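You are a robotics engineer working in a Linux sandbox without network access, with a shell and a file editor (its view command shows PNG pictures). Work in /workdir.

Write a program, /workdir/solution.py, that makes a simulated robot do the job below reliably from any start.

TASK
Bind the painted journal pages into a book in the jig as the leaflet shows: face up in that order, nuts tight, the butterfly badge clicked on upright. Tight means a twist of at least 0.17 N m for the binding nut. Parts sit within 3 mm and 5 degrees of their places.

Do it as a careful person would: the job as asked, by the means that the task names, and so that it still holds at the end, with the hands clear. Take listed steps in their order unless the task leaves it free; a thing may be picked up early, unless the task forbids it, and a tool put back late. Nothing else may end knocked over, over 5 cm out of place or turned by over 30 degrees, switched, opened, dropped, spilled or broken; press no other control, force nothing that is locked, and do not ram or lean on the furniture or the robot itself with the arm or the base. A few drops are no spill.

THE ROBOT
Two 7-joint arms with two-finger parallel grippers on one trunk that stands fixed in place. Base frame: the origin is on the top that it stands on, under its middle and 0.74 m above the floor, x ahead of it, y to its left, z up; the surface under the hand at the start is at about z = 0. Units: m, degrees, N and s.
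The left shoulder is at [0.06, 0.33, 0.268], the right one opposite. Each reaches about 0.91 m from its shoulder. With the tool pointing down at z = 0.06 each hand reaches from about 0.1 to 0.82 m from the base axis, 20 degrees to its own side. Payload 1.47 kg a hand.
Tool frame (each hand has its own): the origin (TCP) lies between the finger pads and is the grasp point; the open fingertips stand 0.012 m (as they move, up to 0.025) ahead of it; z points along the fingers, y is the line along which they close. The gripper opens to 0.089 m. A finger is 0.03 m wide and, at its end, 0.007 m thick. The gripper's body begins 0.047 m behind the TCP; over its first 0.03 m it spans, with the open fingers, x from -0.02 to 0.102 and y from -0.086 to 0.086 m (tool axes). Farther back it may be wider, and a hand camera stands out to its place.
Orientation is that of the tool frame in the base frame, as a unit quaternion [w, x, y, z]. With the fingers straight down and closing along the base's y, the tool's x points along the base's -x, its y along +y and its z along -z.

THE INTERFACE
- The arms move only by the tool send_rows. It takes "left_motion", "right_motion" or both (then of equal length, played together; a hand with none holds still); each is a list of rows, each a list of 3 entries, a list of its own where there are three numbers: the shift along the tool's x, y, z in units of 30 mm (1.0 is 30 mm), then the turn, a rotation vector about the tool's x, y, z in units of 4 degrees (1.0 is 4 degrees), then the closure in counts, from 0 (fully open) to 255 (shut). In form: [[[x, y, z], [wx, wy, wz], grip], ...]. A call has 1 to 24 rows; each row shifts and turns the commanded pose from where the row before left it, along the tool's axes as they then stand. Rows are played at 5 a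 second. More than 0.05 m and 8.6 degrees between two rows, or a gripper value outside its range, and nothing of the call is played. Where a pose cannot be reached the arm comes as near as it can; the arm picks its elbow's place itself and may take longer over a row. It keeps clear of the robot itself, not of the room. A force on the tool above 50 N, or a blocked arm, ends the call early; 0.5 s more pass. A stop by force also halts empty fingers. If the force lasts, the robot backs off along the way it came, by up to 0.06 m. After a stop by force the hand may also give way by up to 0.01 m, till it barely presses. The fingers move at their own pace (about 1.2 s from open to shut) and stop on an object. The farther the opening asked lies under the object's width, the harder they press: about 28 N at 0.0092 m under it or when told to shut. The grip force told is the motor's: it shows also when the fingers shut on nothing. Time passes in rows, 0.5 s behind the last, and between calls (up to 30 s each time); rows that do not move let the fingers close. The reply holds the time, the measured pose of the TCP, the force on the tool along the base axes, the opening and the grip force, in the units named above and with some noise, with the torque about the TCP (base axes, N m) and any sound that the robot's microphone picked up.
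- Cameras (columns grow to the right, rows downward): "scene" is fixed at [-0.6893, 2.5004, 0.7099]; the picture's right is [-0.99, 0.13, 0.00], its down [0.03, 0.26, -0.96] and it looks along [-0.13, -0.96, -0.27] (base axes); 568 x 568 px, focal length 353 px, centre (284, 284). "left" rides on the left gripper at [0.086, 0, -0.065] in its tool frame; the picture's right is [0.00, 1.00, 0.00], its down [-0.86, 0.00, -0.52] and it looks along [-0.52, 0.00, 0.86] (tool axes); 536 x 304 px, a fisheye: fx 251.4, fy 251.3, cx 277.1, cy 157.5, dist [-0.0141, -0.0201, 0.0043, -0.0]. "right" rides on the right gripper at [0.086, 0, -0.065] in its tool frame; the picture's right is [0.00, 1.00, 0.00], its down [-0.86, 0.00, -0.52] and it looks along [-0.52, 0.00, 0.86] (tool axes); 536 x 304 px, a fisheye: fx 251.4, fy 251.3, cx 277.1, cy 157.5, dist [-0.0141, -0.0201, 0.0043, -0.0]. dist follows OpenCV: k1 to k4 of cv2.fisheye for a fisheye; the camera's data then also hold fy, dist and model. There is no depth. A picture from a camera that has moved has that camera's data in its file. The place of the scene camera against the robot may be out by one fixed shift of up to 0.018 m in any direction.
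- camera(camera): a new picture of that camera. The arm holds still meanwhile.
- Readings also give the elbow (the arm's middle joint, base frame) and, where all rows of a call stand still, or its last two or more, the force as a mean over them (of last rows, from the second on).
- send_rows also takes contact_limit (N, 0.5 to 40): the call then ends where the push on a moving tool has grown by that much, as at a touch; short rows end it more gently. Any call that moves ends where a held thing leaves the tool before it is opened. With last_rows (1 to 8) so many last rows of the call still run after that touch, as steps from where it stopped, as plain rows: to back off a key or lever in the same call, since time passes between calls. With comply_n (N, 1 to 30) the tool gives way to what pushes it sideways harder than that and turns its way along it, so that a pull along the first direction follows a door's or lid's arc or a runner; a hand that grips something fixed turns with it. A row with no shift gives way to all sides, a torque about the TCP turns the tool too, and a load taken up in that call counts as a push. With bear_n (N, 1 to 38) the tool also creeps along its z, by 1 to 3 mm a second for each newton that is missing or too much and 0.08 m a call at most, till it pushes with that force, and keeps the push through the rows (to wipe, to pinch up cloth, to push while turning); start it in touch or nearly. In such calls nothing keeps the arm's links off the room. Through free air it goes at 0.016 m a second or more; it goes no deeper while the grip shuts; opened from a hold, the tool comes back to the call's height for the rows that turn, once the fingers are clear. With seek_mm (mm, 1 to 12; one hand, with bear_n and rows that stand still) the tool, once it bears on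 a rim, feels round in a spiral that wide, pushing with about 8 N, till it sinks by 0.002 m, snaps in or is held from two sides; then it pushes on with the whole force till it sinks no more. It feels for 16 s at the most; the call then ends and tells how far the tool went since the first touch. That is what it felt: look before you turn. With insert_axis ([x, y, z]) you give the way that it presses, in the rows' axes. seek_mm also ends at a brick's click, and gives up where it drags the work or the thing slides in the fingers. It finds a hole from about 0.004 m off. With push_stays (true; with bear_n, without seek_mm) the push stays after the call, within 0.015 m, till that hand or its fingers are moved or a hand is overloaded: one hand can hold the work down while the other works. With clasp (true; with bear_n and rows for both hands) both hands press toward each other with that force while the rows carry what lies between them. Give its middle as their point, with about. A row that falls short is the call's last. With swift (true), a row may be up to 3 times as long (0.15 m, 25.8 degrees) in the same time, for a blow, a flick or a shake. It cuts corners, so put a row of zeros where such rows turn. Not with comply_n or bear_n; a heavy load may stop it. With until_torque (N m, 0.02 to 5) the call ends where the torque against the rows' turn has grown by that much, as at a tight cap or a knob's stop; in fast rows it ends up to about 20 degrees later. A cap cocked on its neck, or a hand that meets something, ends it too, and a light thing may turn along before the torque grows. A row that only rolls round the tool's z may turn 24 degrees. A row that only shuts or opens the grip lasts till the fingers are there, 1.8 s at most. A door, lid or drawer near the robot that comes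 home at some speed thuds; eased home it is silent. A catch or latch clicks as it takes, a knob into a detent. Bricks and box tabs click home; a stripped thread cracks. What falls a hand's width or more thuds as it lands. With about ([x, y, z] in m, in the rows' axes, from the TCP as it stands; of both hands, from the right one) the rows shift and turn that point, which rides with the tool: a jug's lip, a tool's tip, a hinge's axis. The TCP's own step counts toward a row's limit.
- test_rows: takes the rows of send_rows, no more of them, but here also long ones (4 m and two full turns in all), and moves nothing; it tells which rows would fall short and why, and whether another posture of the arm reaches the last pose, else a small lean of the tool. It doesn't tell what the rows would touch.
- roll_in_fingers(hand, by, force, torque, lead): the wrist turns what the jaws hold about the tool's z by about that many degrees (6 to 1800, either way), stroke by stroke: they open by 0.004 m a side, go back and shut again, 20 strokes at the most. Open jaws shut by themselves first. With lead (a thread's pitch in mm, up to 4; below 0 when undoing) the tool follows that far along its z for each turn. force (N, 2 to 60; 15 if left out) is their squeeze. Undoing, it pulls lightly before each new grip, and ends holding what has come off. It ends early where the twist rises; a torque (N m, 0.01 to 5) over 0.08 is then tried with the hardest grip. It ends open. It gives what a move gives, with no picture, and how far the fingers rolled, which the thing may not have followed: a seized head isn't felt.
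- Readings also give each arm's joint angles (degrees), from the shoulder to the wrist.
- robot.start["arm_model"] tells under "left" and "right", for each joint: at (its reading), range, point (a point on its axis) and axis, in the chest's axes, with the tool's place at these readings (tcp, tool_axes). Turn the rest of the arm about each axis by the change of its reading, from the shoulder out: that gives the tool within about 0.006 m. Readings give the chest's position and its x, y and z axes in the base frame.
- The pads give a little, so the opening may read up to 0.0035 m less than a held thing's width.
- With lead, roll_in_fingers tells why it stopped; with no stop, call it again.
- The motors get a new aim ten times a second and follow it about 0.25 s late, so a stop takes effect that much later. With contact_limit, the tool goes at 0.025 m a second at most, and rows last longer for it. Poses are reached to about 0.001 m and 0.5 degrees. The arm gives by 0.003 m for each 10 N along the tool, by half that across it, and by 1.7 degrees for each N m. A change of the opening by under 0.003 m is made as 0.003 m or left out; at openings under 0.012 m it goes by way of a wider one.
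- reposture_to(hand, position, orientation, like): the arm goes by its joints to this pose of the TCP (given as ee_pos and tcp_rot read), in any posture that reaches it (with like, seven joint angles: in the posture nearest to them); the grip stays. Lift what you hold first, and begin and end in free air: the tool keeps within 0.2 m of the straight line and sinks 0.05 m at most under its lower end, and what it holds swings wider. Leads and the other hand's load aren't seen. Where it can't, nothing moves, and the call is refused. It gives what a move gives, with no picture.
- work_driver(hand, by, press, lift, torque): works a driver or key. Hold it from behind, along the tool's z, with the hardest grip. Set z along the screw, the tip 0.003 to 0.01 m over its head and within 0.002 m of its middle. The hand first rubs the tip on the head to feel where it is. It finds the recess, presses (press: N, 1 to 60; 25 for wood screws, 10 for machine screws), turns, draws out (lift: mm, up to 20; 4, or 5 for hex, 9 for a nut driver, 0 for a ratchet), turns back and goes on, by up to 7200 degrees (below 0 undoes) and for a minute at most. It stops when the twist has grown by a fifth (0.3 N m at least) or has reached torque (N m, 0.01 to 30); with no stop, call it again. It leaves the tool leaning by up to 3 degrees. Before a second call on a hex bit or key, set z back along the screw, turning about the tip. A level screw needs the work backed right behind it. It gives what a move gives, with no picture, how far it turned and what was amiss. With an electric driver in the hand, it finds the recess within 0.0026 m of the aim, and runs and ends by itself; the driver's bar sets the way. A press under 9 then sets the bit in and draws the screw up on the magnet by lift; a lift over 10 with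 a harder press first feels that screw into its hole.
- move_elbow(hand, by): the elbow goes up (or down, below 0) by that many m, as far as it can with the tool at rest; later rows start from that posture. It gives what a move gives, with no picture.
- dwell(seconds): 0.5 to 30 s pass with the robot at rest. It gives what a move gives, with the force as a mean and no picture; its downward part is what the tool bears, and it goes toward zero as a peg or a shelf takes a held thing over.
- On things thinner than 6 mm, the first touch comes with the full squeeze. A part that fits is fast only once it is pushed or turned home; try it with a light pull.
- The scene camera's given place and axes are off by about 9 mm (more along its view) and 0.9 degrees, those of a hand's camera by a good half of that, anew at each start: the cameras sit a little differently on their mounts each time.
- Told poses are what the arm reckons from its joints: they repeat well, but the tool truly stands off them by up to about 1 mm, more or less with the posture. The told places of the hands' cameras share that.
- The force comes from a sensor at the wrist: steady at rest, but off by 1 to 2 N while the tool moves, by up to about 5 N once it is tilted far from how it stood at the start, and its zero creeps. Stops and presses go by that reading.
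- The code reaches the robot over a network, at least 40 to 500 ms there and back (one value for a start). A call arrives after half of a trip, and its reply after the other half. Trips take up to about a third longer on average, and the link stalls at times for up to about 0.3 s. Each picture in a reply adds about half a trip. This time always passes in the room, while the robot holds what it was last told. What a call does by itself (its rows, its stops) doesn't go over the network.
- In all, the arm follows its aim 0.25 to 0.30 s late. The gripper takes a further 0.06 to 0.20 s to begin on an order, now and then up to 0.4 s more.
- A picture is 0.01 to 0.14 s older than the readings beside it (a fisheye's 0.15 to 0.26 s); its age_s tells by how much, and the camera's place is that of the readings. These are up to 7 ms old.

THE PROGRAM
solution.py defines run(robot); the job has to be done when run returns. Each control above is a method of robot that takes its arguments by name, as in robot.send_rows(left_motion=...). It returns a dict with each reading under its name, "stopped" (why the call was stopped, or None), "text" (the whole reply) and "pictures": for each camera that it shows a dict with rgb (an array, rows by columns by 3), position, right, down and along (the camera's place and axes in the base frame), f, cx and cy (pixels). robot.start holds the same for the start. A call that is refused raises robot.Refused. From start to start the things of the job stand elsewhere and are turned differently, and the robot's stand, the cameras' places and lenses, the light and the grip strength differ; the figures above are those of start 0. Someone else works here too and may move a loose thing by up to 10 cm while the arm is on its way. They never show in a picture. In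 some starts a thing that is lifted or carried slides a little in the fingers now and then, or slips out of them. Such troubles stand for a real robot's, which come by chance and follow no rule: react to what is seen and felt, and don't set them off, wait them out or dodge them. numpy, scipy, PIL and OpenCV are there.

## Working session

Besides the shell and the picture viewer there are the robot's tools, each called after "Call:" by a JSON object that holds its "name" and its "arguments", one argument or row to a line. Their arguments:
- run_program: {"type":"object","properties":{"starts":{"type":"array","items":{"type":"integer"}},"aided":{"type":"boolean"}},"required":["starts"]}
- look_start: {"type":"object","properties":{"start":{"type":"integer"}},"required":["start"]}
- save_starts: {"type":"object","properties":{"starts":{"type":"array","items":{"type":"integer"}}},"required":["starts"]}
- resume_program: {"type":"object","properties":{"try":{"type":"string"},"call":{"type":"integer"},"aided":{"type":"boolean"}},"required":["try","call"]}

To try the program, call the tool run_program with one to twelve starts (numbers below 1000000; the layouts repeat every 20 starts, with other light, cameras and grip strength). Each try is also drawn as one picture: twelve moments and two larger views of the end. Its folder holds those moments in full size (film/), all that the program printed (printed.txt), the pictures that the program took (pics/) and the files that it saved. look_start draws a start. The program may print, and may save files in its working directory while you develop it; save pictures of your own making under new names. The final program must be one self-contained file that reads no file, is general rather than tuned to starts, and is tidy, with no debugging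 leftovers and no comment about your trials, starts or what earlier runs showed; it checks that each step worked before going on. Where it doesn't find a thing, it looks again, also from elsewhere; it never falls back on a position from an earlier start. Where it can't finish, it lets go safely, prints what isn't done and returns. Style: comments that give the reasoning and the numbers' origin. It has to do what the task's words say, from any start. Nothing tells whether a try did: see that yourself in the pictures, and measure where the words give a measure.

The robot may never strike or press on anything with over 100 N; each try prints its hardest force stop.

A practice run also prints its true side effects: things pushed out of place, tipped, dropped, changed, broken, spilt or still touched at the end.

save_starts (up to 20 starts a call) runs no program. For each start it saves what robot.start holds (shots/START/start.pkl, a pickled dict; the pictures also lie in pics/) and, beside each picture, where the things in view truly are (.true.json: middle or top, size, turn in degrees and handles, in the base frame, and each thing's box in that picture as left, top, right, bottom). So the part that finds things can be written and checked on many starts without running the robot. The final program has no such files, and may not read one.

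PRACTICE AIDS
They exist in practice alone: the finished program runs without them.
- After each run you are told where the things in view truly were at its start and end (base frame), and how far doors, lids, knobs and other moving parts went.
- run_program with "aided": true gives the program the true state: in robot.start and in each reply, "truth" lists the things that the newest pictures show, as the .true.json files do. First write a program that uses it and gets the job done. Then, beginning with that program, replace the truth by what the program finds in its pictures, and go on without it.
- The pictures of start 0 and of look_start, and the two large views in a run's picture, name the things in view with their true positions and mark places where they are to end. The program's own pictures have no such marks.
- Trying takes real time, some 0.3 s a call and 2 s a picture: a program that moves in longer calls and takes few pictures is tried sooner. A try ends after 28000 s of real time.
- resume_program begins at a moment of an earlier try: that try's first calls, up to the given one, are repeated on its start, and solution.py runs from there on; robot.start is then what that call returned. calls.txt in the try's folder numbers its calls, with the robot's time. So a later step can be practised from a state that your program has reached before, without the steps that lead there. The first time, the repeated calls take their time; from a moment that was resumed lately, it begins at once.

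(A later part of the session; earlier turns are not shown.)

View /workdir/runs/002_start1/pics/000_left.png

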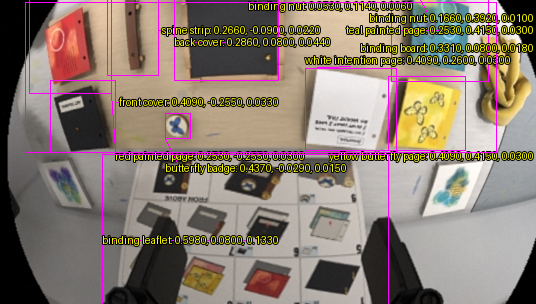

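```bash
cd /workdir; cat > tab.py <<'E'
import json,pickle
for s in range(20):
    T={}
    for c in ['scene','left','right']:
        for t in json.load(open(f'shots/{s}/pics/000_{c}.true.json'))['things']:
            T[(t['name'],tuple(t['centre']))]=t
    d=pickle.load(open(f'shots/{s}/start.pkl','rb'))
    print('START',s,d['left_ee_pos'],d['right_ee_pos'],d['chest position'], d['pictures']['scene']['position'], d['pictures']['left']['f'],d['pictures']['left']['rgb'].shape, d['arm_model']['left']['point'][0])
    for k,t in sorted(T.items()):
        print('   %-22s'%t['name'],t['centre'],t['size'],t['yaw'],t['tilt'],t['foot_top_z'], {a:b for a,b in t.items() if a not in('name','centre','size','yaw','tilt','foot_top_z','box')})
E
python3 tab.py
```

```text
START 0 [0.3181, 0.0411, 0.3719] [0.4938, -0.4294, 0.3187] [-0.0002, 0.0003, 0.2679] [-0.6893  2.5004  0.7099] 251.4 (304, 536, 3) [0.06, 0.33, 0.0]
   back cover             [0.286, -0.07, 0.044] [0.131, 0.131, 0.031] -90.0 0 [0.029, 0.06] {}
   binding board          [0.331, -0.07, 0.018] [0.83, 0.31, 0.035] -90.0 0 [0.0, 0.035] {}
   binding leaflet        [0.598, -0.07, 0.133] [0.42, 0.193, 0.265] -90.0 0 [0.0, 0.265] {}
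   binding nut            [0.219, 0.174, 0.015] [0.024, 0.024, 0.011] -76.0 0 [0.009, 0.02] {}
   binding nut            [0.273, 0.188, 0.015] [0.024, 0.024, 0.011] -111.0 0 [0.009, 0.02] {}
   butterfly badge        [0.395, 0.022, 0.015] [0.042, 0.042, 0.011] -145.0 0 [0.009, 0.02] {}
   front cover            [0.409, -0.405, 0.033] [0.131, 0.131, 0.007] -87.0 0 [0.029, 0.036] {}
   red painted page       [0.253, -0.405, 0.03] [0.125, 0.125, 0.002] -86.0 0 [0.029, 0.032] {}
   small blue canvas      [0.591, -0.58, 0.009] [0.15, 0.15, 0.017] -86.0 0 [0.0, 0.017] {}
   spine strip            [0.266, -0.24, 0.022] [0.02, 0.125, 0.005] -90.0 0 [0.019, 0.024] {}
   teal painted page      [0.253, 0.265, 0.03] [0.125, 0.125, 0.002] -88.0 0 [0.029, 0.032] {}
   white intention page   [0.409, 0.11, 0.03] [0.125, 0.125, 0.002] -95.0 0 [0.029, 0.032] {}
   yellow butterfly page  [0.409, 0.265, 0.03] [0.125, 0.125, 0.002] -93.0 0 [0.029, 0.032] {}
START 1 [0.3644, 0.1432, 0.3321] [0.3654, -0.1404, 0.3235] [0.0, -0.0001, 0.2681] [-1.0069  2.7203  1.5347] 251.4 (304, 536, 3) [0.06, 0.33, 0.0]
   back cover             [0.286, 0.08, 0.044] [0.131, 0.131, 0.031] -90.0 0 [0.029, 0.06] {}
   binding board          [0.331, 0.08, 0.018] [0.83, 0.31, 0.035] -90.0 0 [0.0, 0.035] {}
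   binding leaflet        [0.598, 0.08, 0.133] [0.42, 0.193, 0.265] -90.0 0 [0.0, 0.265] {}
   binding nut            [0.053, 0.114, 0.006] [0.024, 0.024, 0.011] 139.0 0 [0.0, 0.011] {}
   binding nut            [0.166, 0.392, 0.01] [0.024, 0.024, 0.011] 24.0 27 [-0.002, 0.022] {}
   butterfly badge        [0.437, -0.029, 0.015] [0.042, 0.042, 0.011] 5.0 0 [0.009, 0.02] {}
   front cover            [0.409, -0.255, 0.033] [0.131, 0.131, 0.007] -87.0 0 [0.029, 0.036] {}
   red painted page       [0.253, -0.255, 0.03] [0.125, 0.125, 0.002] -86.0 0 [0.029, 0.032] {}
   spine strip            [0.266, -0.09, 0.022] [0.02, 0.125, 0.005] -90.0 0 [0.019, 0.024] {}
   teal painted page      [0.253, 0.415, 0.03] [0.125, 0.125, 0.002] -88.0 0 [0.029, 0.032] {}
   white intention page   [0.409, 0.26, 0.03] [0.125, 0.125, 0.002] -95.0 0 [0.029, 0.032] {}
   yellow butterfly page  [0.409, 0.415, 0.03] [0.125, 0.125, 0.002] -93.0 0 [0.029, 0.032] {}
START 2 [0.3185, 0.0373, 0.3722] [0.3341, -0.2033, 0.3477] [0.0001, 0.0002, 0.2679] [-1.5708 -0.6731  1.4669] 251.4 (304, 536, 3) [0.06, 0.33, 0.0]
   back cover             [0.286, -0.02, 0.044] [0.131, 0.131, 0.031] -90.0 0 [0.029, 0.06] {}
   binding board          [0.331, -0.02, 0.018] [0.83, 0.31, 0.035] -90.0 0 [0.0, 0.035] {}
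   binding leaflet        [0.598, -0.02, 0.133] [0.42, 0.193, 0.265] -90.0 0 [0.0, 0.265] {}
   binding nut            [0.161, 0.113, 0.006] [0.024, 0.024, 0.011] 108.0 0 [0.0, 0.011] {}
   binding nut            [0.277, -0.138, 0.015] [0.024, 0.024, 0.011] 68.0 0 [0.009, 0.02] {}
   butterfly badge        [0.412, -0.127, 0.015] [0.042, 0.042, 0.011] 84.0 0 [0.009, 0.02] {}
   front cover            [0.409, -0.355, 0.033] [0.131, 0.131, 0.007] -87.0 0 [0.029, 0.036] {}
   red painted page       [0.253, -0.355, 0.03] [0.125, 0.125, 0.002] -86.0 0 [0.029, 0.032] {}
   spine strip            [0.266, -0.19, 0.022] [0.02, 0.125, 0.005] -90.0 0 [0.019, 0.024] {}
   teal painted page      [0.253, 0.315, 0.03] [0.125, 0.125, 0.002] -88.0 0 [0.029, 0.032] {}
   white intention page   [0.409, 0.16, 0.03] [0.125, 0.125, 0.002] -95.0 0 [0.029, 0.032] {}
   yellow butterfly page  [0.409, 0.315, 0.03] [0.125, 0.125, 0.002] -93.0 0 [0.029, 0.032] {}
START 3 [0.4183, 0.1978, 0.3148] [0.3849, -0.0722, 0.3475] [0.0001, 0.0001, 0.2679] [-0.8318  2.5736  0.949 ] 251.4 (304, 536, 3) [0.06, 0.33, 0.0]
   back cover             [0.286, 0.08, 0.044] [0.131, 0.131, 0.031] -90.0 0 [0.029, 0.06] {}
   binding board          [0.331, 0.08, 0.018] [0.83, 0.31, 0.035] -90.0 0 [0.0, 0.035] {}
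   binding leaflet        [0.598, 0.08, 0.133] [0.42, 0.193, 0.265] -90.0 0 [0.0, 0.265] {}
   binding nut            [0.163, 0.426, 0.006] [0.024, 0.024, 0.011] -33.0 0 [0.0, 0.011] {}
   binding nut            [0.181, 0.238, 0.015] [0.024, 0.024, 0.011] 99.0 0 [0.009, 0.02] {}
   butterfly badge        [0.426, 0.031, 0.015] [0.042, 0.042, 0.011] 6.0 0 [0.009, 0.02] {}
   front cover            [0.409, -0.255, 0.033] [0.131, 0.131, 0.007] -87.0 0 [0.029, 0.036] {}
   red painted page       [0.253, -0.255, 0.03] [0.125, 0.125, 0.002] -86.0 0 [0.029, 0.032] {}
   spine strip            [0.266, -0.09, 0.022] [0.02, 0.125, 0.005] -90.0 0 [0.019, 0.024] {}
   teal painted page      [0.253, 0.415, 0.03] [0.125, 0.125, 0.002] -88.0 0 [0.029, 0.032] {}
   white intention page   [0.409, 0.26, 0.03] [0.125, 0.125, 0.002] -95.0 0 [0.029, 0.032] {}
   yellow butterfly page  [0.409, 0.415, 0.03] [0.125, 0.125, 0.002] -93.0 0 [0.029, 0.032] {}
START 4 [0.4425, 0.1342, 0.2687] [0.3648, -0.2843, 0.3712] [-0.0, -0.0, 0.2681] [-1.1689  2.538   0.5128] 251.4 (304, 536, 3) [0.06, 0.33, 0.0]
   back cover             [0.286, -0.02, 0.044] [0.131, 0.131, 0.031] -90.0 0 [0.029, 0.06] {}
   binding board          [0.331, -0.02, 0.018] [0.83, 0.31, 0.035] -90.0 0 [0.0, 0.035] {}
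   binding leaflet        [0.598, -0.02, 0.133] [0.42, 0.193, 0.265] -90.0 0 [0.0, 0.265] {}
   binding nut            [0.17, 0.291, 0.011] [0.024, 0.024, 0.011] 131.0 37 [-0.003, 0.026] {}
   binding nut            [0.269, 0.133, 0.015] [0.024, 0.024, 0.011] -150.0 0 [0.009, 0.02] {}
   butterfly badge        [0.396, -0.051, 0.015] [0.042, 0.042, 0.011] 42.0 0 [0.009, 0.02] {}
   front cover            [0.409, -0.355, 0.033] [0.131, 0.131, 0.007] -87.0 0 [0.029, 0.036] {}
   red painted page       [0.253, -0.355, 0.03] [0.125, 0.125, 0.002] -86.0 0 [0.029, 0.032] {}
   small green canvas     [0.591, 0.47, 0.009] [0.15, 0.15, 0.017] -176.0 0 [0.0, 0.017] {}
   spine strip            [0.266, -0.19, 0.022] [0.02, 0.125, 0.005] -90.0 0 [0.019, 0.024] {}
   teal painted page      [0.253, 0.315, 0.03] [0.125, 0.125, 0.002] -88.0 0 [0.029, 0.032] {}
   white intention page   [0.409, 0.16, 0.03] [0.125, 0.125, 0.002] -95.0 0 [0.029, 0.032] {}
   yellow butterfly page  [0.409, 0.315, 0.03] [0.125, 0.125, 0.002] -93.0 0 [0.029, 0.032] {}
START 5 [0.3828, 0.0816, 0.3661] [0.5496, -0.33, 0.3575] [-0.0001, -0.0, 0.2681] [-1.703  -0.6189  1.4809] 251.4 (304, 536, 3) [0.06, 0.33, 0.0]
   back cover             [0.236, -0.02, 0.044] [0.131, 0.131, 0.031] -90.0 0 [0.029, 0.06] {}
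   binding board          [0.281, -0.02, 0.018] [0.83, 0.31, 0.035] -90.0 0 [0.0, 0.035] {}
   binding leaflet        [0.548, -0.02, 0.133] [0.42, 0.193, 0.265] -90.0 0 [0.0, 0.265] {}
   binding nut            [0.14, 0.131, 0.015] [0.024, 0.024, 0.011] 73.0 0 [0.009, 0.02] {}
   binding nut            [0.235, 0.074, 0.015] [0.024, 0.024, 0.011] 38.0 0 [0.009, 0.02] {}
   butterfly badge        [0.384, -0.07, 0.015] [0.042, 0.042, 0.011] -57.0 0 [0.009, 0.02] {}
   front cover            [0.359, -0.355, 0.033] [0.131, 0.131, 0.007] -87.0 0 [0.029, 0.036] {}
   red painted page       [0.203, -0.355, 0.03] [0.125, 0.125, 0.002] -86.0 0 [0.029, 0.032] {}
   small blue canvas      [0.541, -0.53, 0.009] [0.15, 0.15, 0.017] -86.0 0 [0.0, 0.017] {}
   spine strip            [0.216, -0.19, 0.022] [0.02, 0.125, 0.005] -90.0 0 [0.019, 0.024] {}
   teal painted page      [0.203, 0.315, 0.03] [0.125, 0.125, 0.002] -88.0 0 [0.029, 0.032] {}
   white intention page   [0.359, 0.16, 0.03] [0.125, 0.125, 0.002] -95.0 0 [0.029, 0.032] {}
   yellow butterfly page  [0.359, 0.315, 0.03] [0.125, 0.125, 0.002] -93.0 0 [0.029, 0.032] {}
START 6 [0.3887, -0.0483, 0.3341] [0.4174, -0.4872, 0.3275] [0.0002, 0.0001, 0.268] [-0.0839 -0.0223  0.7625] 251.4 (304, 536, 3) [0.06, 0.33, 0.0]
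   back cover             [0.286, -0.12, 0.044] [0.131, 0.131, 0.031] -90.0 0 [0.029, 0.06] {}
   binding board          [0.331, -0.12, 0.018] [0.83, 0.31, 0.035] -90.0 0 [0.0, 0.035] {}
   binding leaflet        [0.602, -0.104, 0.133] [0.42, 0.193, 0.265] -90.0 0 [0.0, 0.265] {}
   binding nut            [0.134, -0.08, 0.006] [0.024, 0.024, 0.011] -128.0 0 [0.0, 0.011] {}
   binding nut            [0.166, 0.216, 0.01] [0.024, 0.024, 0.011] 20.0 26 [-0.001, 0.022] {}
   butterfly badge        [0.409, -0.218, 0.015] [0.042, 0.042, 0.011] -51.0 0 [0.009, 0.02] {}
   front cover            [0.409, -0.455, 0.033] [0.131, 0.131, 0.007] -87.0 0 [0.029, 0.036] {}
   red painted page       [0.253, -0.455, 0.03] [0.125, 0.125, 0.002] -86.0 0 [0.029, 0.032] {}
   small blue canvas      [0.591, -0.63, 0.009] [0.15, 0.15, 0.017] -86.0 0 [0.0, 0.017] {}
   spine strip            [0.266, -0.29, 0.022] [0.02, 0.125, 0.005] -90.0 0 [0.019, 0.024] {}
   teal painted page      [0.253, 0.215, 0.03] [0.125, 0.125, 0.002] -88.0 0 [0.029, 0.032] {}
   white intention page   [0.409, 0.06, 0.03] [0.125, 0.125, 0.002] -95.0 0 [0.029, 0.032] {}
   yellow butterfly page  [0.409, 0.215, 0.03] [0.125, 0.125, 0.002] -93.0 0 [0.029, 0.032] {}
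START 7 [0.3195, -0.025, 0.3718] [0.3364, -0.3167, 0.3626] [-0.0, 0.0001, 0.2679] [-1.8712 -0.867   1.156 ] 251.4 (304, 536, 3) [0.06, 0.33, 0.0]
   back cover             [0.236, -0.12, 0.044] [0.131, 0.131, 0.031] -90.0 0 [0.029, 0.06] {}
   binding board          [0.281, -0.12, 0.018] [0.83, 0.31, 0.035] -90.0 0 [0.0, 0.035] {}
   binding leaflet        [0.548, -0.12, 0.133] [0.42, 0.193, 0.265] -90.0 0 [0.0, 0.265] {}
   binding nut            [0.23, 0.121, 0.015] [0.024, 0.024, 0.011] -14.0 0 [0.009, 0.02] {}
   binding nut            [0.231, 0.08, 0.015] [0.024, 0.024, 0.011] 90.0 0 [0.009, 0.02] {}
   butterfly badge        [0.378, -0.094, 0.015] [0.042, 0.042, 0.011] -46.0 0 [0.009, 0.02] {}
   front cover            [0.359, -0.455, 0.033] [0.131, 0.131, 0.007] -87.0 0 [0.029, 0.036] {}
   red painted page       [0.203, -0.455, 0.03] [0.125, 0.125, 0.002] -86.0 0 [0.029, 0.032] {}
   spine strip            [0.216, -0.29, 0.022] [0.02, 0.125, 0.005] -90.0 0 [0.019, 0.024] {}
   teal painted page      [0.203, 0.215, 0.03] [0.125, 0.125, 0.002] -88.0 0 [0.029, 0.032] {}
   white intention page   [0.359, 0.06, 0.03] [0.125, 0.125, 0.002] -95.0 0 [0.029, 0.032] {}
   yellow butterfly page  [0.359, 0.215, 0.03] [0.125, 0.125, 0.002] -93.0 0 [0.029, 0.032] {}
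START 8 [0.4488, 0.1129, 0.2842] [0.3309, -0.2094, 0.3592] [-0.0, -0.0001, 0.268] [-1.8214 -0.7739  1.143 ] 251.4 (304, 536, 3) [0.06, 0.33, 0.0]
   back cover             [0.286, -0.02, 0.044] [0.131, 0.131, 0.031] -90.0 0 [0.029, 0.06] {}
   binding board          [0.331, -0.02, 0.018] [0.83, 0.31, 0.035] -90.0 0 [0.0, 0.035] {}
   binding leaflet        [0.601, -0.048, 0.133] [0.42, 0.193, 0.265] -90.0 0 [0.0, 0.265] {}
   binding nut            [0.117, 0.008, 0.006] [0.024, 0.024, 0.011] -76.0 0 [0.0, 0.011] {}
   binding nut            [0.169, 0.286, 0.011] [0.024, 0.024, 0.011] -119.0 33 [-0.003, 0.025] {}
   butterfly badge        [0.391, 0.004, 0.015] [0.042, 0.042, 0.011] 179.0 0 [0.009, 0.02] {}
   front cover            [0.409, -0.355, 0.033] [0.131, 0.131, 0.007] -87.0 0 [0.029, 0.036] {}
   red painted page       [0.253, -0.355, 0.03] [0.125, 0.125, 0.002] -86.0 0 [0.029, 0.032] {}
   spine strip            [0.266, -0.19, 0.022] [0.02, 0.125, 0.005] -90.0 0 [0.019, 0.024] {}
   teal painted page      [0.253, 0.315, 0.03] [0.125, 0.125, 0.002] -88.0 0 [0.029, 0.032] {}
   white intention page   [0.409, 0.16, 0.03] [0.125, 0.125, 0.002] -95.0 0 [0.029, 0.032] {}
   yellow butterfly page  [0.409, 0.315, 0.03] [0.125, 0.125, 0.002] -93.0 0 [0.029, 0.032] {}
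START 9 [0.463, 0.0086, 0.2698] [0.4337, -0.3297, 0.2694] [-0.0001, 0.0002, 0.2679] [-0.0905 -0.0116  0.7558] 251.4 (304, 536, 3) [0.06, 0.33, 0.0]
   back cover             [0.236, -0.07, 0.044] [0.131, 0.131, 0.031] -90.0 0 [0.029, 0.06] {}
   binding board          [0.281, -0.07, 0.018] [0.83, 0.31, 0.035] -90.0 0 [0.0, 0.035] {}
   binding leaflet        [0.548, -0.07, 0.133] [0.42, 0.193, 0.265] -90.0 0 [0.0, 0.265] {}
   binding nut            [0.036, 0.146, 0.006] [0.024, 0.024, 0.011] 134.0 0 [0.0, 0.011] {}
   binding nut            [0.234, 0.078, 0.015] [0.024, 0.024, 0.011] 41.0 0 [0.009, 0.02] {}
   butterfly badge        [0.336, -0.197, 0.015] [0.042, 0.042, 0.011] -119.0 0 [0.009, 0.02] {}
   front cover            [0.359, -0.405, 0.033] [0.131, 0.131, 0.007] -87.0 0 [0.029, 0.036] {}
   red painted page       [0.203, -0.405, 0.03] [0.125, 0.125, 0.002] -86.0 0 [0.029, 0.032] {}
   small blue canvas      [0.541, -0.58, 0.009] [0.15, 0.15, 0.017] -86.0 0 [0.0, 0.017] {}
   spine strip            [0.216, -0.24, 0.022] [0.02, 0.125, 0.005] -90.0 0 [0.019, 0.024] {}
   teal painted page      [0.203, 0.265, 0.03] [0.125, 0.125, 0.002] -88.0 0 [0.029, 0.032] {}
   white intention page   [0.359, 0.11, 0.03] [0.125, 0.125, 0.002] -95.0 0 [0.029, 0.032] {}
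   yellow butterfly page  [0.359, 0.265, 0.03] [0.125, 0.125, 0.002] -93.0 0 [0.029, 0.032] {}
START 10 [0.3892, -0.0421, 0.309] [0.351, -0.4001, 0.3638] [0.0001, 0.0, 0.2678] [-0.0858 -0.0181  0.7602] 251.4 (304, 536, 3) [0.06, 0.33, 0.0]
   back cover             [0.286, -0.12, 0.044] [0.131, 0.131, 0.031] -90.0 0 [0.029, 0.06] {}
   binding board          [0.331, -0.12, 0.018] [0.83, 0.31, 0.035] -90.0 0 [0.0, 0.035] {}
   binding leaflet        [0.598, -0.12, 0.133] [0.42, 0.193, 0.265] -90.0 0 [0.0, 0.265] {}
   binding nut            [0.113, 0.161, 0.006] [0.024, 0.024, 0.011] -113.0 0 [0.0, 0.011] {}
   binding nut            [0.181, 0.023, 0.015] [0.024, 0.024, 0.011] -132.0 0 [0.009, 0.02] {}
   butterfly badge        [0.412, -0.248, 0.015] [0.042, 0.042, 0.011] 20.0 0 [0.009, 0.02] {}
   front cover            [0.409, -0.455, 0.033] [0.131, 0.131, 0.007] -87.0 0 [0.029, 0.036] {}
   red painted page       [0.253, -0.455, 0.03] [0.125, 0.125, 0.002] -86.0 0 [0.029, 0.032] {}
   spine strip            [0.266, -0.29, 0.022] [0.02, 0.125, 0.005] -90.0 0 [0.019, 0.024] {}
   teal painted page      [0.253, 0.215, 0.03] [0.125, 0.125, 0.002] -88.0 0 [0.029, 0.032] {}
   white intention page   [0.409, 0.06, 0.03] [0.125, 0.125, 0.002] -95.0 0 [0.029, 0.032] {}
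   yellow butterfly page  [0.409, 0.215, 0.03] [0.125, 0.125, 0.002] -93.0 0 [0.029, 0.032] {}
START 11 [0.3888, 0.0478, 0.3367] [0.3486, -0.3048, 0.3642] [0.0001, 0.0001, 0.2682] [-1.5919 -0.9079  1.2753] 251.4 (304, 536, 3) [0.06, 0.33, 0.0]
   back cover             [0.286, -0.07, 0.044] [0.131, 0.131, 0.031] -90.0 0 [0.029, 0.06] {}
   binding board          [0.331, -0.07, 0.018] [0.83, 0.31, 0.035] -90.0 0 [0.0, 0.035] {}
   binding leaflet        [0.6, -0.078, 0.133] [0.42, 0.193, 0.265] -89.0 0 [0.0, 0.265] {}
   binding nut            [0.192, -0.127, 0.015] [0.024, 0.024, 0.011] 96.0 0 [0.009, 0.02] {}
   binding nut            [0.193, -0.038, 0.015] [0.024, 0.024, 0.011] 96.0 0 [0.009, 0.02] {}
   butterfly badge        [0.421, -0.054, 0.015] [0.042, 0.042, 0.011] -57.0 0 [0.009, 0.02] {}
   front cover            [0.409, -0.405, 0.033] [0.131, 0.131, 0.007] -87.0 0 [0.029, 0.036] {}
   red painted page       [0.253, -0.405, 0.03] [0.125, 0.125, 0.002] -86.0 0 [0.029, 0.032] {}
   spine strip            [0.266, -0.24, 0.022] [0.02, 0.125, 0.005] -90.0 0 [0.019, 0.024] {}
   teal painted page      [0.253, 0.265, 0.03] [0.125, 0.125, 0.002] -88.0 0 [0.029, 0.032] {}
   white intention page   [0.409, 0.11, 0.03] [0.125, 0.125, 0.002] -95.0 0 [0.029, 0.032] {}
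   yellow butterfly page  [0.409, 0.265, 0.03] [0.125, 0.125, 0.002] -93.0 0 [0.029, 0.032] {}
START 12 [0.3802, 0.0932, 0.2892] [0.3891, -0.2502, 0.2823] [0.0001, 0.0, 0.268] [-0.0859 -0.0027  0.7584] 251.4 (304, 536, 3) [0.06, 0.33, 0.0]
   back cover             [0.286, -0.02, 0.044] [0.131, 0.131, 0.031] -90.0 0 [0.029, 0.06] {}
   binding board          [0.331, -0.02, 0.018] [0.83, 0.31, 0.035] -90.0 0 [0.0, 0.035] {}
   binding leaflet        [0.598, -0.02, 0.133] [0.42, 0.193, 0.265] -90.0 0 [0.0, 0.265] {}
   binding nut            [0.105, 0.234, 0.006] [0.024, 0.024, 0.011] 154.0 0 [0.0, 0.011] {}
   binding nut            [0.215, 0.154, 0.015] [0.024, 0.024, 0.011] -41.0 0 [0.009, 0.02] {}
   butterfly badge        [0.436, -0.169, 0.015] [0.042, 0.042, 0.011] 162.0 0 [0.009, 0.02] {}
   front cover            [0.409, -0.355, 0.033] [0.131, 0.131, 0.007] -87.0 0 [0.029, 0.036] {}
   red painted page       [0.253, -0.355, 0.03] [0.125, 0.125, 0.002] -86.0 0 [0.029, 0.032] {}
   small blue canvas      [0.591, -0.53, 0.009] [0.15, 0.15, 0.017] -86.0 0 [0.0, 0.017] {}
   spine strip            [0.266, -0.19, 0.022] [0.02, 0.125, 0.005] -90.0 0 [0.019, 0.024] {}
   teal painted page      [0.253, 0.315, 0.03] [0.125, 0.125, 0.002] -88.0 0 [0.029, 0.032] {}
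   white intention page   [0.409, 0.16, 0.03] [0.125, 0.125, 0.002] -95.0 0 [0.029, 0.032] {}
   yellow butterfly page  [0.409, 0.315, 0.03] [0.125, 0.125, 0.002] -93.0 0 [0.029, 0.032] {}
START 13 [0.4622, 0.0273, 0.3113] [0.3693, -0.2795, 0.3374] [-0.0001, 0.0002, 0.2681] [-1.8621 -0.7933  1.1356] 251.4 (304, 536, 3) [0.06, 0.33, 0.0]
   back cover             [0.286, -0.07, 0.044] [0.131, 0.131, 0.031] -90.0 0 [0.029, 0.06] {}
   binding board          [0.331, -0.07, 0.018] [0.83, 0.31, 0.035] -90.0 0 [0.0, 0.035] {}
   binding leaflet        [0.598, -0.07, 0.133] [0.42, 0.193, 0.265] -90.0 0 [0.0, 0.265] {}
   binding nut            [0.212, 0.149, 0.015] [0.024, 0.024, 0.011] -73.0 0 [0.009, 0.02] {}
   binding nut            [0.282, 0.156, 0.015] [0.024, 0.024, 0.011] -111.0 0 [0.009, 0.02] {}
   butterfly badge        [0.44, -0.017, 0.015] [0.042, 0.042, 0.011] 101.0 0 [0.009, 0.02] {}
   front cover            [0.409, -0.405, 0.033] [0.131, 0.131, 0.007] -87.0 0 [0.029, 0.036] {}
   red painted page       [0.253, -0.405, 0.03] [0.125, 0.125, 0.002] -86.0 0 [0.029, 0.032] {}
   spine strip            [0.266, -0.24, 0.022] [0.02, 0.125, 0.005] -90.0 0 [0.019, 0.024] {}
   teal painted page      [0.253, 0.265, 0.03] [0.125, 0.125, 0.002] -88.0 0 [0.029, 0.032] {}
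   white intention page   [0.409, 0.11, 0.03] [0.125, 0.125, 0.002] -95.0 0 [0.029, 0.032] {}
   yellow butterfly page  [0.409, 0.265, 0.03] [0.125, 0.125, 0.002] -93.0 0 [0.029, 0.032] {}
START 14 [0.3184, -0.0358, 0.3716] [0.5497, -0.3302, 0.3573] [-0.0001, 0.0001, 0.268] [-1.5959 -0.8622  1.3903] 251.4 (304, 536, 3) [0.06, 0.33, 0.0]
   back cover             [0.236, -0.07, 0.044] [0.131, 0.131, 0.031] -90.0 0 [0.029, 0.06] {}
   binding board          [0.281, -0.07, 0.018] [0.83, 0.31, 0.035] -90.0 0 [0.0, 0.035] {}
   binding leaflet        [0.548, -0.07, 0.133] [0.42, 0.193, 0.265] -90.0 0 [0.0, 0.265] {}
   binding nut            [0.128, 0.015, 0.015] [0.024, 0.024, 0.011] -135.0 0 [0.009, 0.02] {}
   binding nut            [0.155, 0.185, 0.015] [0.024, 0.024, 0.011] 62.0 0 [0.009, 0.02] {}
   butterfly badge        [0.337, -0.178, 0.015] [0.042, 0.042, 0.011] -92.0 0 [0.009, 0.02] {}
   front cover            [0.359, -0.405, 0.033] [0.131, 0.131, 0.007] -87.0 0 [0.029, 0.036] {}
   red painted page       [0.203, -0.405, 0.03] [0.125, 0.125, 0.002] -86.0 0 [0.029, 0.032] {}
   small blue canvas      [0.541, -0.58, 0.009] [0.15, 0.15, 0.017] -86.0 0 [0.0, 0.017] {}
   spine strip            [0.216, -0.24, 0.022] [0.02, 0.125, 0.005] -90.0 0 [0.019, 0.024] {}
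   teal painted page      [0.203, 0.265, 0.03] [0.125, 0.125, 0.002] -88.0 0 [0.029, 0.032] {}
   white intention page   [0.359, 0.11, 0.03] [0.125, 0.125, 0.002] -95.0 0 [0.029, 0.032] {}
   yellow butterfly page  [0.359, 0.265, 0.03] [0.125, 0.125, 0.002] -93.0 0 [0.029, 0.032] {}
START 15 [0.3563, 0.2955, 0.3592] [0.3805, -0.0937, 0.3263] [-0.0001, 0.0, 0.2679] [-0.8527  2.3123  0.5922] 251.4 (304, 536, 3) [0.06, 0.33, 0.0]
   back cover             [0.286, 0.08, 0.044] [0.131, 0.131, 0.031] -90.0 0 [0.029, 0.06] {}
   binding board          [0.331, 0.08, 0.018] [0.83, 0.31, 0.035] -90.0 0 [0.0, 0.035] {}
   binding leaflet        [0.6, 0.085, 0.133] [0.42, 0.193, 0.265] -89.0 0 [0.0, 0.265] {}
   binding nut            [0.132, -0.017, 0.006] [0.024, 0.024, 0.011] -177.0 0 [0.0, 0.011] {}
   binding nut            [0.204, 0.301, 0.015] [0.024, 0.024, 0.011] -176.0 0 [0.009, 0.02] {}
   butterfly badge        [0.399, 0.148, 0.015] [0.042, 0.042, 0.011] -142.0 0 [0.009, 0.02] {}
   front cover            [0.409, -0.255, 0.033] [0.131, 0.131, 0.007] -87.0 0 [0.029, 0.036] {}
   red painted page       [0.253, -0.255, 0.03] [0.125, 0.125, 0.002] -86.0 0 [0.029, 0.032] {}
   spine strip            [0.266, -0.09, 0.022] [0.02, 0.125, 0.005] -90.0 0 [0.019, 0.024] {}
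   teal painted page      [0.253, 0.415, 0.03] [0.125, 0.125, 0.002] -88.0 0 [0.029, 0.032] {}
   white intention page   [0.409, 0.26, 0.03] [0.125, 0.125, 0.002] -95.0 0 [0.029, 0.032] {}
   yellow butterfly page  [0.409, 0.415, 0.03] [0.125, 0.125, 0.002] -93.0 0 [0.029, 0.032] {}
START 16 [0.3876, 0.0563, 0.2893] [0.3918, -0.3255, 0.3071] [-0.0001, -0.0, 0.268] [-1.5861 -0.8634  1.2703] 251.4 (304, 536, 3) [0.06, 0.33, 0.0]
   back cover             [0.286, -0.02, 0.044] [0.131, 0.131, 0.031] -90.0 0 [0.029, 0.06] {}
   binding board          [0.331, -0.02, 0.018] [0.83, 0.31, 0.035] -90.0 0 [0.0, 0.035] {}
   binding leaflet        [0.598, -0.02, 0.133] [0.42, 0.193, 0.265] -90.0 0 [0.0, 0.265] {}
   binding nut            [0.165, 0.352, 0.01] [0.024, 0.024, 0.011] -69.0 25 [-0.002, 0.022] {}
   binding nut            [0.183, -0.043, 0.015] [0.024, 0.024, 0.011] 58.0 0 [0.009, 0.02] {}
   butterfly badge        [0.43, -0.015, 0.015] [0.042, 0.042, 0.011] 98.0 0 [0.009, 0.02] {}
   front cover            [0.409, -0.355, 0.033] [0.131, 0.131, 0.007] -87.0 0 [0.029, 0.036] {}
   red painted page       [0.253, -0.355, 0.03] [0.125, 0.125, 0.002] -86.0 0 [0.029, 0.032] {}
   small blue canvas      [0.591, -0.53, 0.009] [0.15, 0.15, 0.017] -86.0 0 [0.0, 0.017] {}
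   spine strip            [0.266, -0.19, 0.022] [0.02, 0.125, 0.005] -90.0 0 [0.019, 0.024] {}
   teal painted page      [0.253, 0.315, 0.03] [0.125, 0.125, 0.002] -88.0 0 [0.029, 0.032] {}
   white intention page   [0.409, 0.16, 0.03] [0.125, 0.125, 0.002] -95.0 0 [0.029, 0.032] {}
   yellow butterfly page  [0.409, 0.315, 0.03] [0.125, 0.125, 0.002] -93.0 0 [0.029, 0.032] {}
START 17 [0.3752, 0.1111, 0.3173] [0.4096, -0.2152, 0.2868] [-0.0001, 0.0, 0.268] [-1.8651 -0.697   1.1275] 251.4 (304, 536, 3) [0.06, 0.33, 0.0]
   back cover             [0.286, 0.03, 0.044] [0.131, 0.131, 0.031] -90.0 0 [0.029, 0.06] {}
   binding board          [0.331, 0.03, 0.018] [0.83, 0.31, 0.035] -90.0 0 [0.0, 0.035] {}
   binding leaflet        [0.598, 0.03, 0.133] [0.42, 0.193, 0.265] -90.0 0 [0.0, 0.265] {}
   binding nut            [0.184, 0.098, 0.015] [0.024, 0.024, 0.011] 64.0 0 [0.009, 0.02] {}
   binding nut            [0.289, 0.181, 0.015] [0.024, 0.024, 0.011] -15.0 0 [0.009, 0.02] {}
   butterfly badge        [0.413, 0.011, 0.015] [0.042, 0.042, 0.011] 55.0 0 [0.009, 0.02] {}
   front cover            [0.409, -0.305, 0.033] [0.131, 0.131, 0.007] -87.0 0 [0.029, 0.036] {}
   red painted page       [0.253, -0.305, 0.03] [0.125, 0.125, 0.002] -86.0 0 [0.029, 0.032] {}
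   small blue canvas      [0.591, -0.48, 0.009] [0.15, 0.15, 0.017] -86.0 0 [0.0, 0.017] {}
   spine strip            [0.266, -0.14, 0.022] [0.02, 0.125, 0.005] -90.0 0 [0.019, 0.024] {}
   teal painted page      [0.253, 0.365, 0.03] [0.125, 0.125, 0.002] -88.0 0 [0.029, 0.032] {}
   white intention page   [0.409, 0.21, 0.03] [0.125, 0.125, 0.002] -95.0 0 [0.029, 0.032] {}
   yellow butterfly page  [0.409, 0.365, 0.03] [0.125, 0.125, 0.002] -93.0 0 [0.029, 0.032] {}
START 18 [0.4627, -0.0104, 0.3143] [0.5498, -0.3302, 0.3143] [-0.0001, -0.0001, 0.268] [-1.8448 -0.8182  1.2053] 251.4 (304, 536, 3) [0.06, 0.33, 0.0]
   back cover             [0.236, -0.07, 0.044] [0.131, 0.131, 0.031] -90.0 0 [0.029, 0.06] {}
   binding board          [0.281, -0.07, 0.018] [0.83, 0.31, 0.035] -90.0 0 [0.0, 0.035] {}
   binding leaflet        [0.548, -0.07, 0.133] [0.42, 0.193, 0.265] -90.0 0 [0.0, 0.265] {}
   binding nut            [0.118, -0.01, 0.011] [0.024, 0.024, 0.011] -101.0 30 [-0.001, 0.023] {}
   binding nut            [0.176, -0.167, 0.015] [0.024, 0.024, 0.011] 167.0 0 [0.009, 0.02] {}
   butterfly badge        [0.407, -0.212, 0.015] [0.042, 0.042, 0.011] -9.0 0 [0.009, 0.02] {}
   front cover            [0.359, -0.405, 0.033] [0.131, 0.131, 0.007] -87.0 0 [0.029, 0.036] {}
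   red painted page       [0.203, -0.405, 0.03] [0.125, 0.125, 0.002] -86.0 0 [0.029, 0.032] {}
   small blue canvas      [0.541, -0.58, 0.009] [0.15, 0.15, 0.017] -86.0 0 [0.0, 0.017] {}
   spine strip            [0.216, -0.24, 0.022] [0.02, 0.125, 0.005] -90.0 0 [0.019, 0.024] {}
   teal painted page      [0.203, 0.265, 0.03] [0.125, 0.125, 0.002] -88.0 0 [0.029, 0.032] {}
   white intention page   [0.359, 0.11, 0.03] [0.125, 0.125, 0.002] -95.0 0 [0.029, 0.032] {}
   yellow butterfly page  [0.359, 0.265, 0.03] [0.125, 0.125, 0.002] -93.0 0 [0.029, 0.032] {}
START 19 [0.3889, 0.0449, 0.3185] [0.3707, -0.2769, 0.328] [-0.0, 0.0001, 0.268] [-1.7461 -0.8479  1.1342] 251.4 (304, 536, 3) [0.06, 0.33, 0.0]
   back cover             [0.286, -0.02, 0.044] [0.131, 0.131, 0.031] -90.0 0 [0.029, 0.06] {}
   binding board          [0.331, -0.02, 0.018] [0.83, 0.31, 0.035] -90.0 0 [0.0, 0.035] {}
   binding leaflet        [0.598, -0.02, 0.133] [0.42, 0.193, 0.265] -90.0 0 [0.0, 0.265] {}
   binding nut            [0.107, 0.02, 0.006] [0.024, 0.024, 0.011] -160.0 0 [0.0, 0.011] {}
   binding nut            [0.167, 0.354, 0.011] [0.024, 0.024, 0.011] -143.0 29 [-0.002, 0.024] {}
   butterfly badge        [0.462, 0.031, 0.015] [0.042, 0.042, 0.011] -9.0 0 [0.009, 0.02] {}
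   front cover            [0.409, -0.355, 0.033] [0.131, 0.131, 0.007] -87.0 0 [0.029, 0.036] {}
   red painted page       [0.253, -0.355, 0.03] [0.125, 0.125, 0.002] -86.0 0 [0.029, 0.032] {}
   spine strip            [0.266, -0.19, 0.022] [0.02, 0.125, 0.005] -90.0 0 [0.019, 0.024] {}
   teal painted page      [0.253, 0.315, 0.03] [0.125, 0.125, 0.002] -88.0 0 [0.029, 0.032] {}
   white intention page   [0.409, 0.16, 0.03] [0.125, 0.125, 0.002] -95.0 0 [0.029, 0.032] {}
   yellow butterfly page  [0.409, 0.315, 0.03] [0.125, 0.125, 0.002] -93.0 0 [0.029, 0.032] {}
```

```bash
cd /workdir; mkdir -p view; cat > mos.py <<'E'
import pickle,numpy as np,cv2
for g in range(4):
    rows=[]
    for s in range(g*5,g*5+5):
        d=pickle.load(open(f'shots/{s}/start.pkl','rb'))
        ims=[cv2.resize(d['pictures'][c]['rgb'],(536,304))[::-1,::-1] for c in ['left','right']]
        im=np.hstack(ims).copy()
        cv2.putText(im,str(s),(5,20),0,0.7,(255,255,0),2)
        rows.append(im)
    cv2.imwrite(f'view/mos{g}.png',np.vstack(rows)[:,:,::-1])
E
python3 mos.py
```

```text
(no output)
```

View /workdir/view/mos0.png

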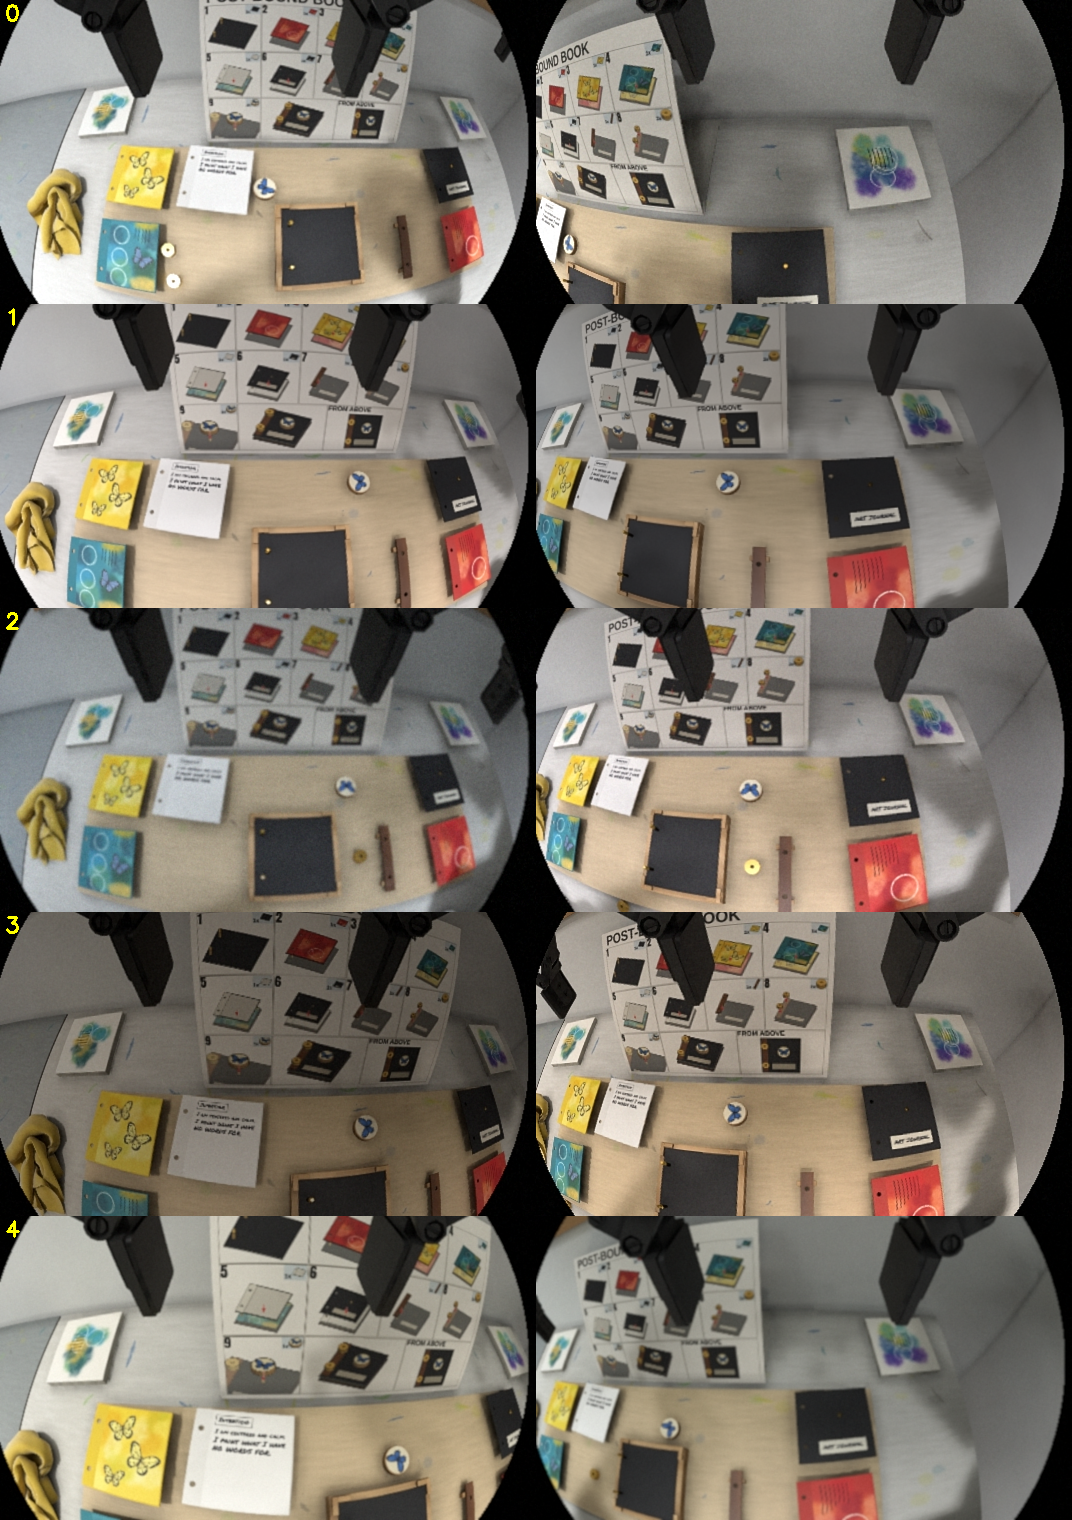

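View /workdir/shots/6/pics/000_scene.png

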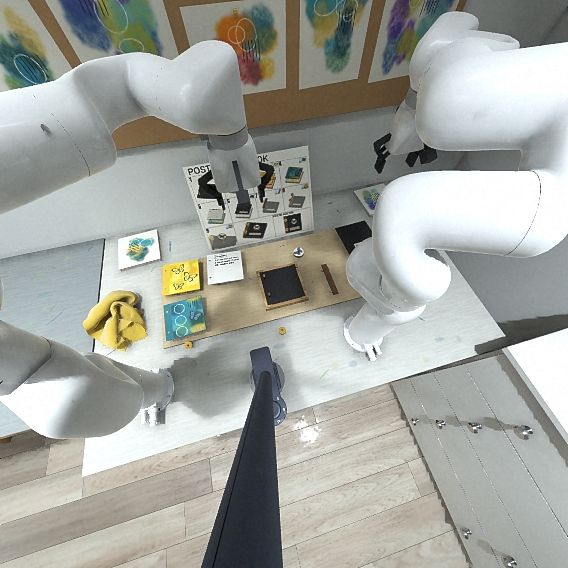

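```bash
cd /workdir; cat > lib0.py <<'E'
import numpy as np, cv2, pickle, os, json
from scipy.spatial.transform import Rotation as Rot
np.set_printoptions(precision=4, suppress=True, linewidth=160)
def q2R(q): return Rot.from_quat([q[1],q[2],q[3],q[0]]).as_matrix()
def R2q(R):
    x,y,z,w=Rot.from_matrix(R).as_quat(); return [float(w),float(x),float(y),float(z)]
def rot(axis,deg):
    a=np.array(axis,float); return Rot.from_rotvec(a/np.linalg.norm(a)*np.radians(deg)).as_matrix()
DOWN=np.array([[-1.,0,0],[0,1,0],[0,0,-1]])
X,Y,Z=np.eye(3)
class Arm:
    def __init__(s,bot,hand):
        s.bot=bot; s.h=hand; s.grip=0
    @property
    def p(s): return np.array(s.bot.last[s.h+'_ee_pos'])
    @property
    def R(s): return q2R(s.bot.last[s.h+'_tcp_rot'])
    def get(s,k): return s.bot.last[s.h+'_'+k]
    def rows(s,p,R,step=0.04,ang=8.0,p0=None,R0=None):
        p0=s.p if p0 is None else p0; R0=s.R if R0 is None else R0
        p=np.array(p,float)
        rv=Rot.from_matrix(R0.T@R).as_rotvec()
        n=max(1,int(np.ceil(max(np.linalg.norm(p-p0)/step,np.degrees(np.linalg.norm(rv))/ang))))
        out=[];Rc=R0
        for i in range(n):
            out.append([(Rc.T@(p-p0)/n/0.03).tolist(),(np.degrees(rv)/n/4).tolist(),s.grip])
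            Rc=Rc@Rot.from_rotvec(rv/n).as_matrix()
        return out
    def send(s,rows,**kw):
        for i in range(0,len(rows),24):
            r=s.bot.call('send_rows',**{s.h+'_motion':rows[i:i+24]},**kw)
            if r['stopped']: print('STOPPED',r['stopped']); break
        return r
    def go(s,p,R=None,step=0.04,ang=8.0,**kw):
        R=s.R if R is None else R
        r=s.send(s.rows(p,R,step,ang),**kw)
        print(s.h,'go',np.array(p),'got',s.p,'ang err %.2f'%np.degrees(np.linalg.norm(Rot.from_matrix(R.T@s.R).as_rotvec())),'F',s.get('force'),'J',s.get('joint angles'))
        return r
    def rp(s,p,R,**kw):
        r=s.bot.call('reposture_to',hand=s.h,position=[float(v) for v in p],orientation=R2q(R),**kw)
        print(s.h,'rp',np.array(p),'got',s.p,'J',s.get('joint angles'))
        return r
    def setgrip(s,g):
        s.grip=g; r=s.send([[[0,0,0],[0,0,0],g]]); print('grip',g,s.get('grip_width'),s.get('gripper_force')); return r
    def pic(s):
        return s.bot.call('camera',camera=s.h)['pictures'][s.h]
class Bot:
    def __init__(s,robot):
        s.robot=robot; s.last=dict(robot.start); s.L=Arm(s,'left'); s.Rt=Arm(s,'right')
    def call(s,name,**kw):
        r=getattr(s.robot,name)(**kw); s.last.update(r); return r
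def lookR(campos,target,up=Z):
    """tool pose so that the camera at campos looks at target, picture upright-down (as when the hand hangs)"""
    a=np.array(target,float)-campos; a/=np.linalg.norm(a)
    d=up-a*(a@up); d/=np.linalg.norm(d)
    r=np.cross(d,a)
    C=np.array([[0,1,0],[-0.857,0,-0.515],[-0.515,0,0.857]]).T
    R=np.array([r,d,a]).T@C.T
    R=Rot.from_matrix(R).as_matrix()
    return np.array(campos)-R@np.array([0.086,0,-0.065]),R
E
cat > solution.py <<'E'
import sys; sys.path.insert(0,'/workdir')
from lib0 import *
def run(robot):
    print(os.getcwd(), [m for m in dir(robot) if not m.startswith('_')])
    b=Bot(robot); L=b.L; Rr=b.Rt
    r=L.go([0.38,-0.02,0.30],DOWN@rot(Y,0)); print(r['text'], list(r.keys()), list(r['pictures'].keys()))
    for y in (0.03,-0.07,-0.15):
        p,R=lookR(np.array([0.36,y,0.23]),[0.60,y,0.12]); L.go(p,R); L.pic()
    p,R=lookR(np.array([0.40,-0.09,0.15]),[0.56,-0.09,0.05]); L.go(p,R); L.pic()
    L.go([0.33,-0.07,0.2],DOWN)
    L.go([0.33,-0.07,0.10],DOWN); L.pic()
    L.go([0.30,0.15,0.12],DOWN); L.pic()
    L.go([0.30,0.15,0.06],DOWN); L.pic()
    L.go([0.30,0.15,0.2],DOWN)
    L.go([0.30,0.30,0.2],DOWN)
    Rr.go([0.33,-0.33,0.15],DOWN); Rr.pic()
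    Rr.go([0.33,-0.33,0.07],DOWN); Rr.pic()
    Rr.go([0.26,-0.24,0.07],DOWN); Rr.pic()
E
```

```text
(no output)
```

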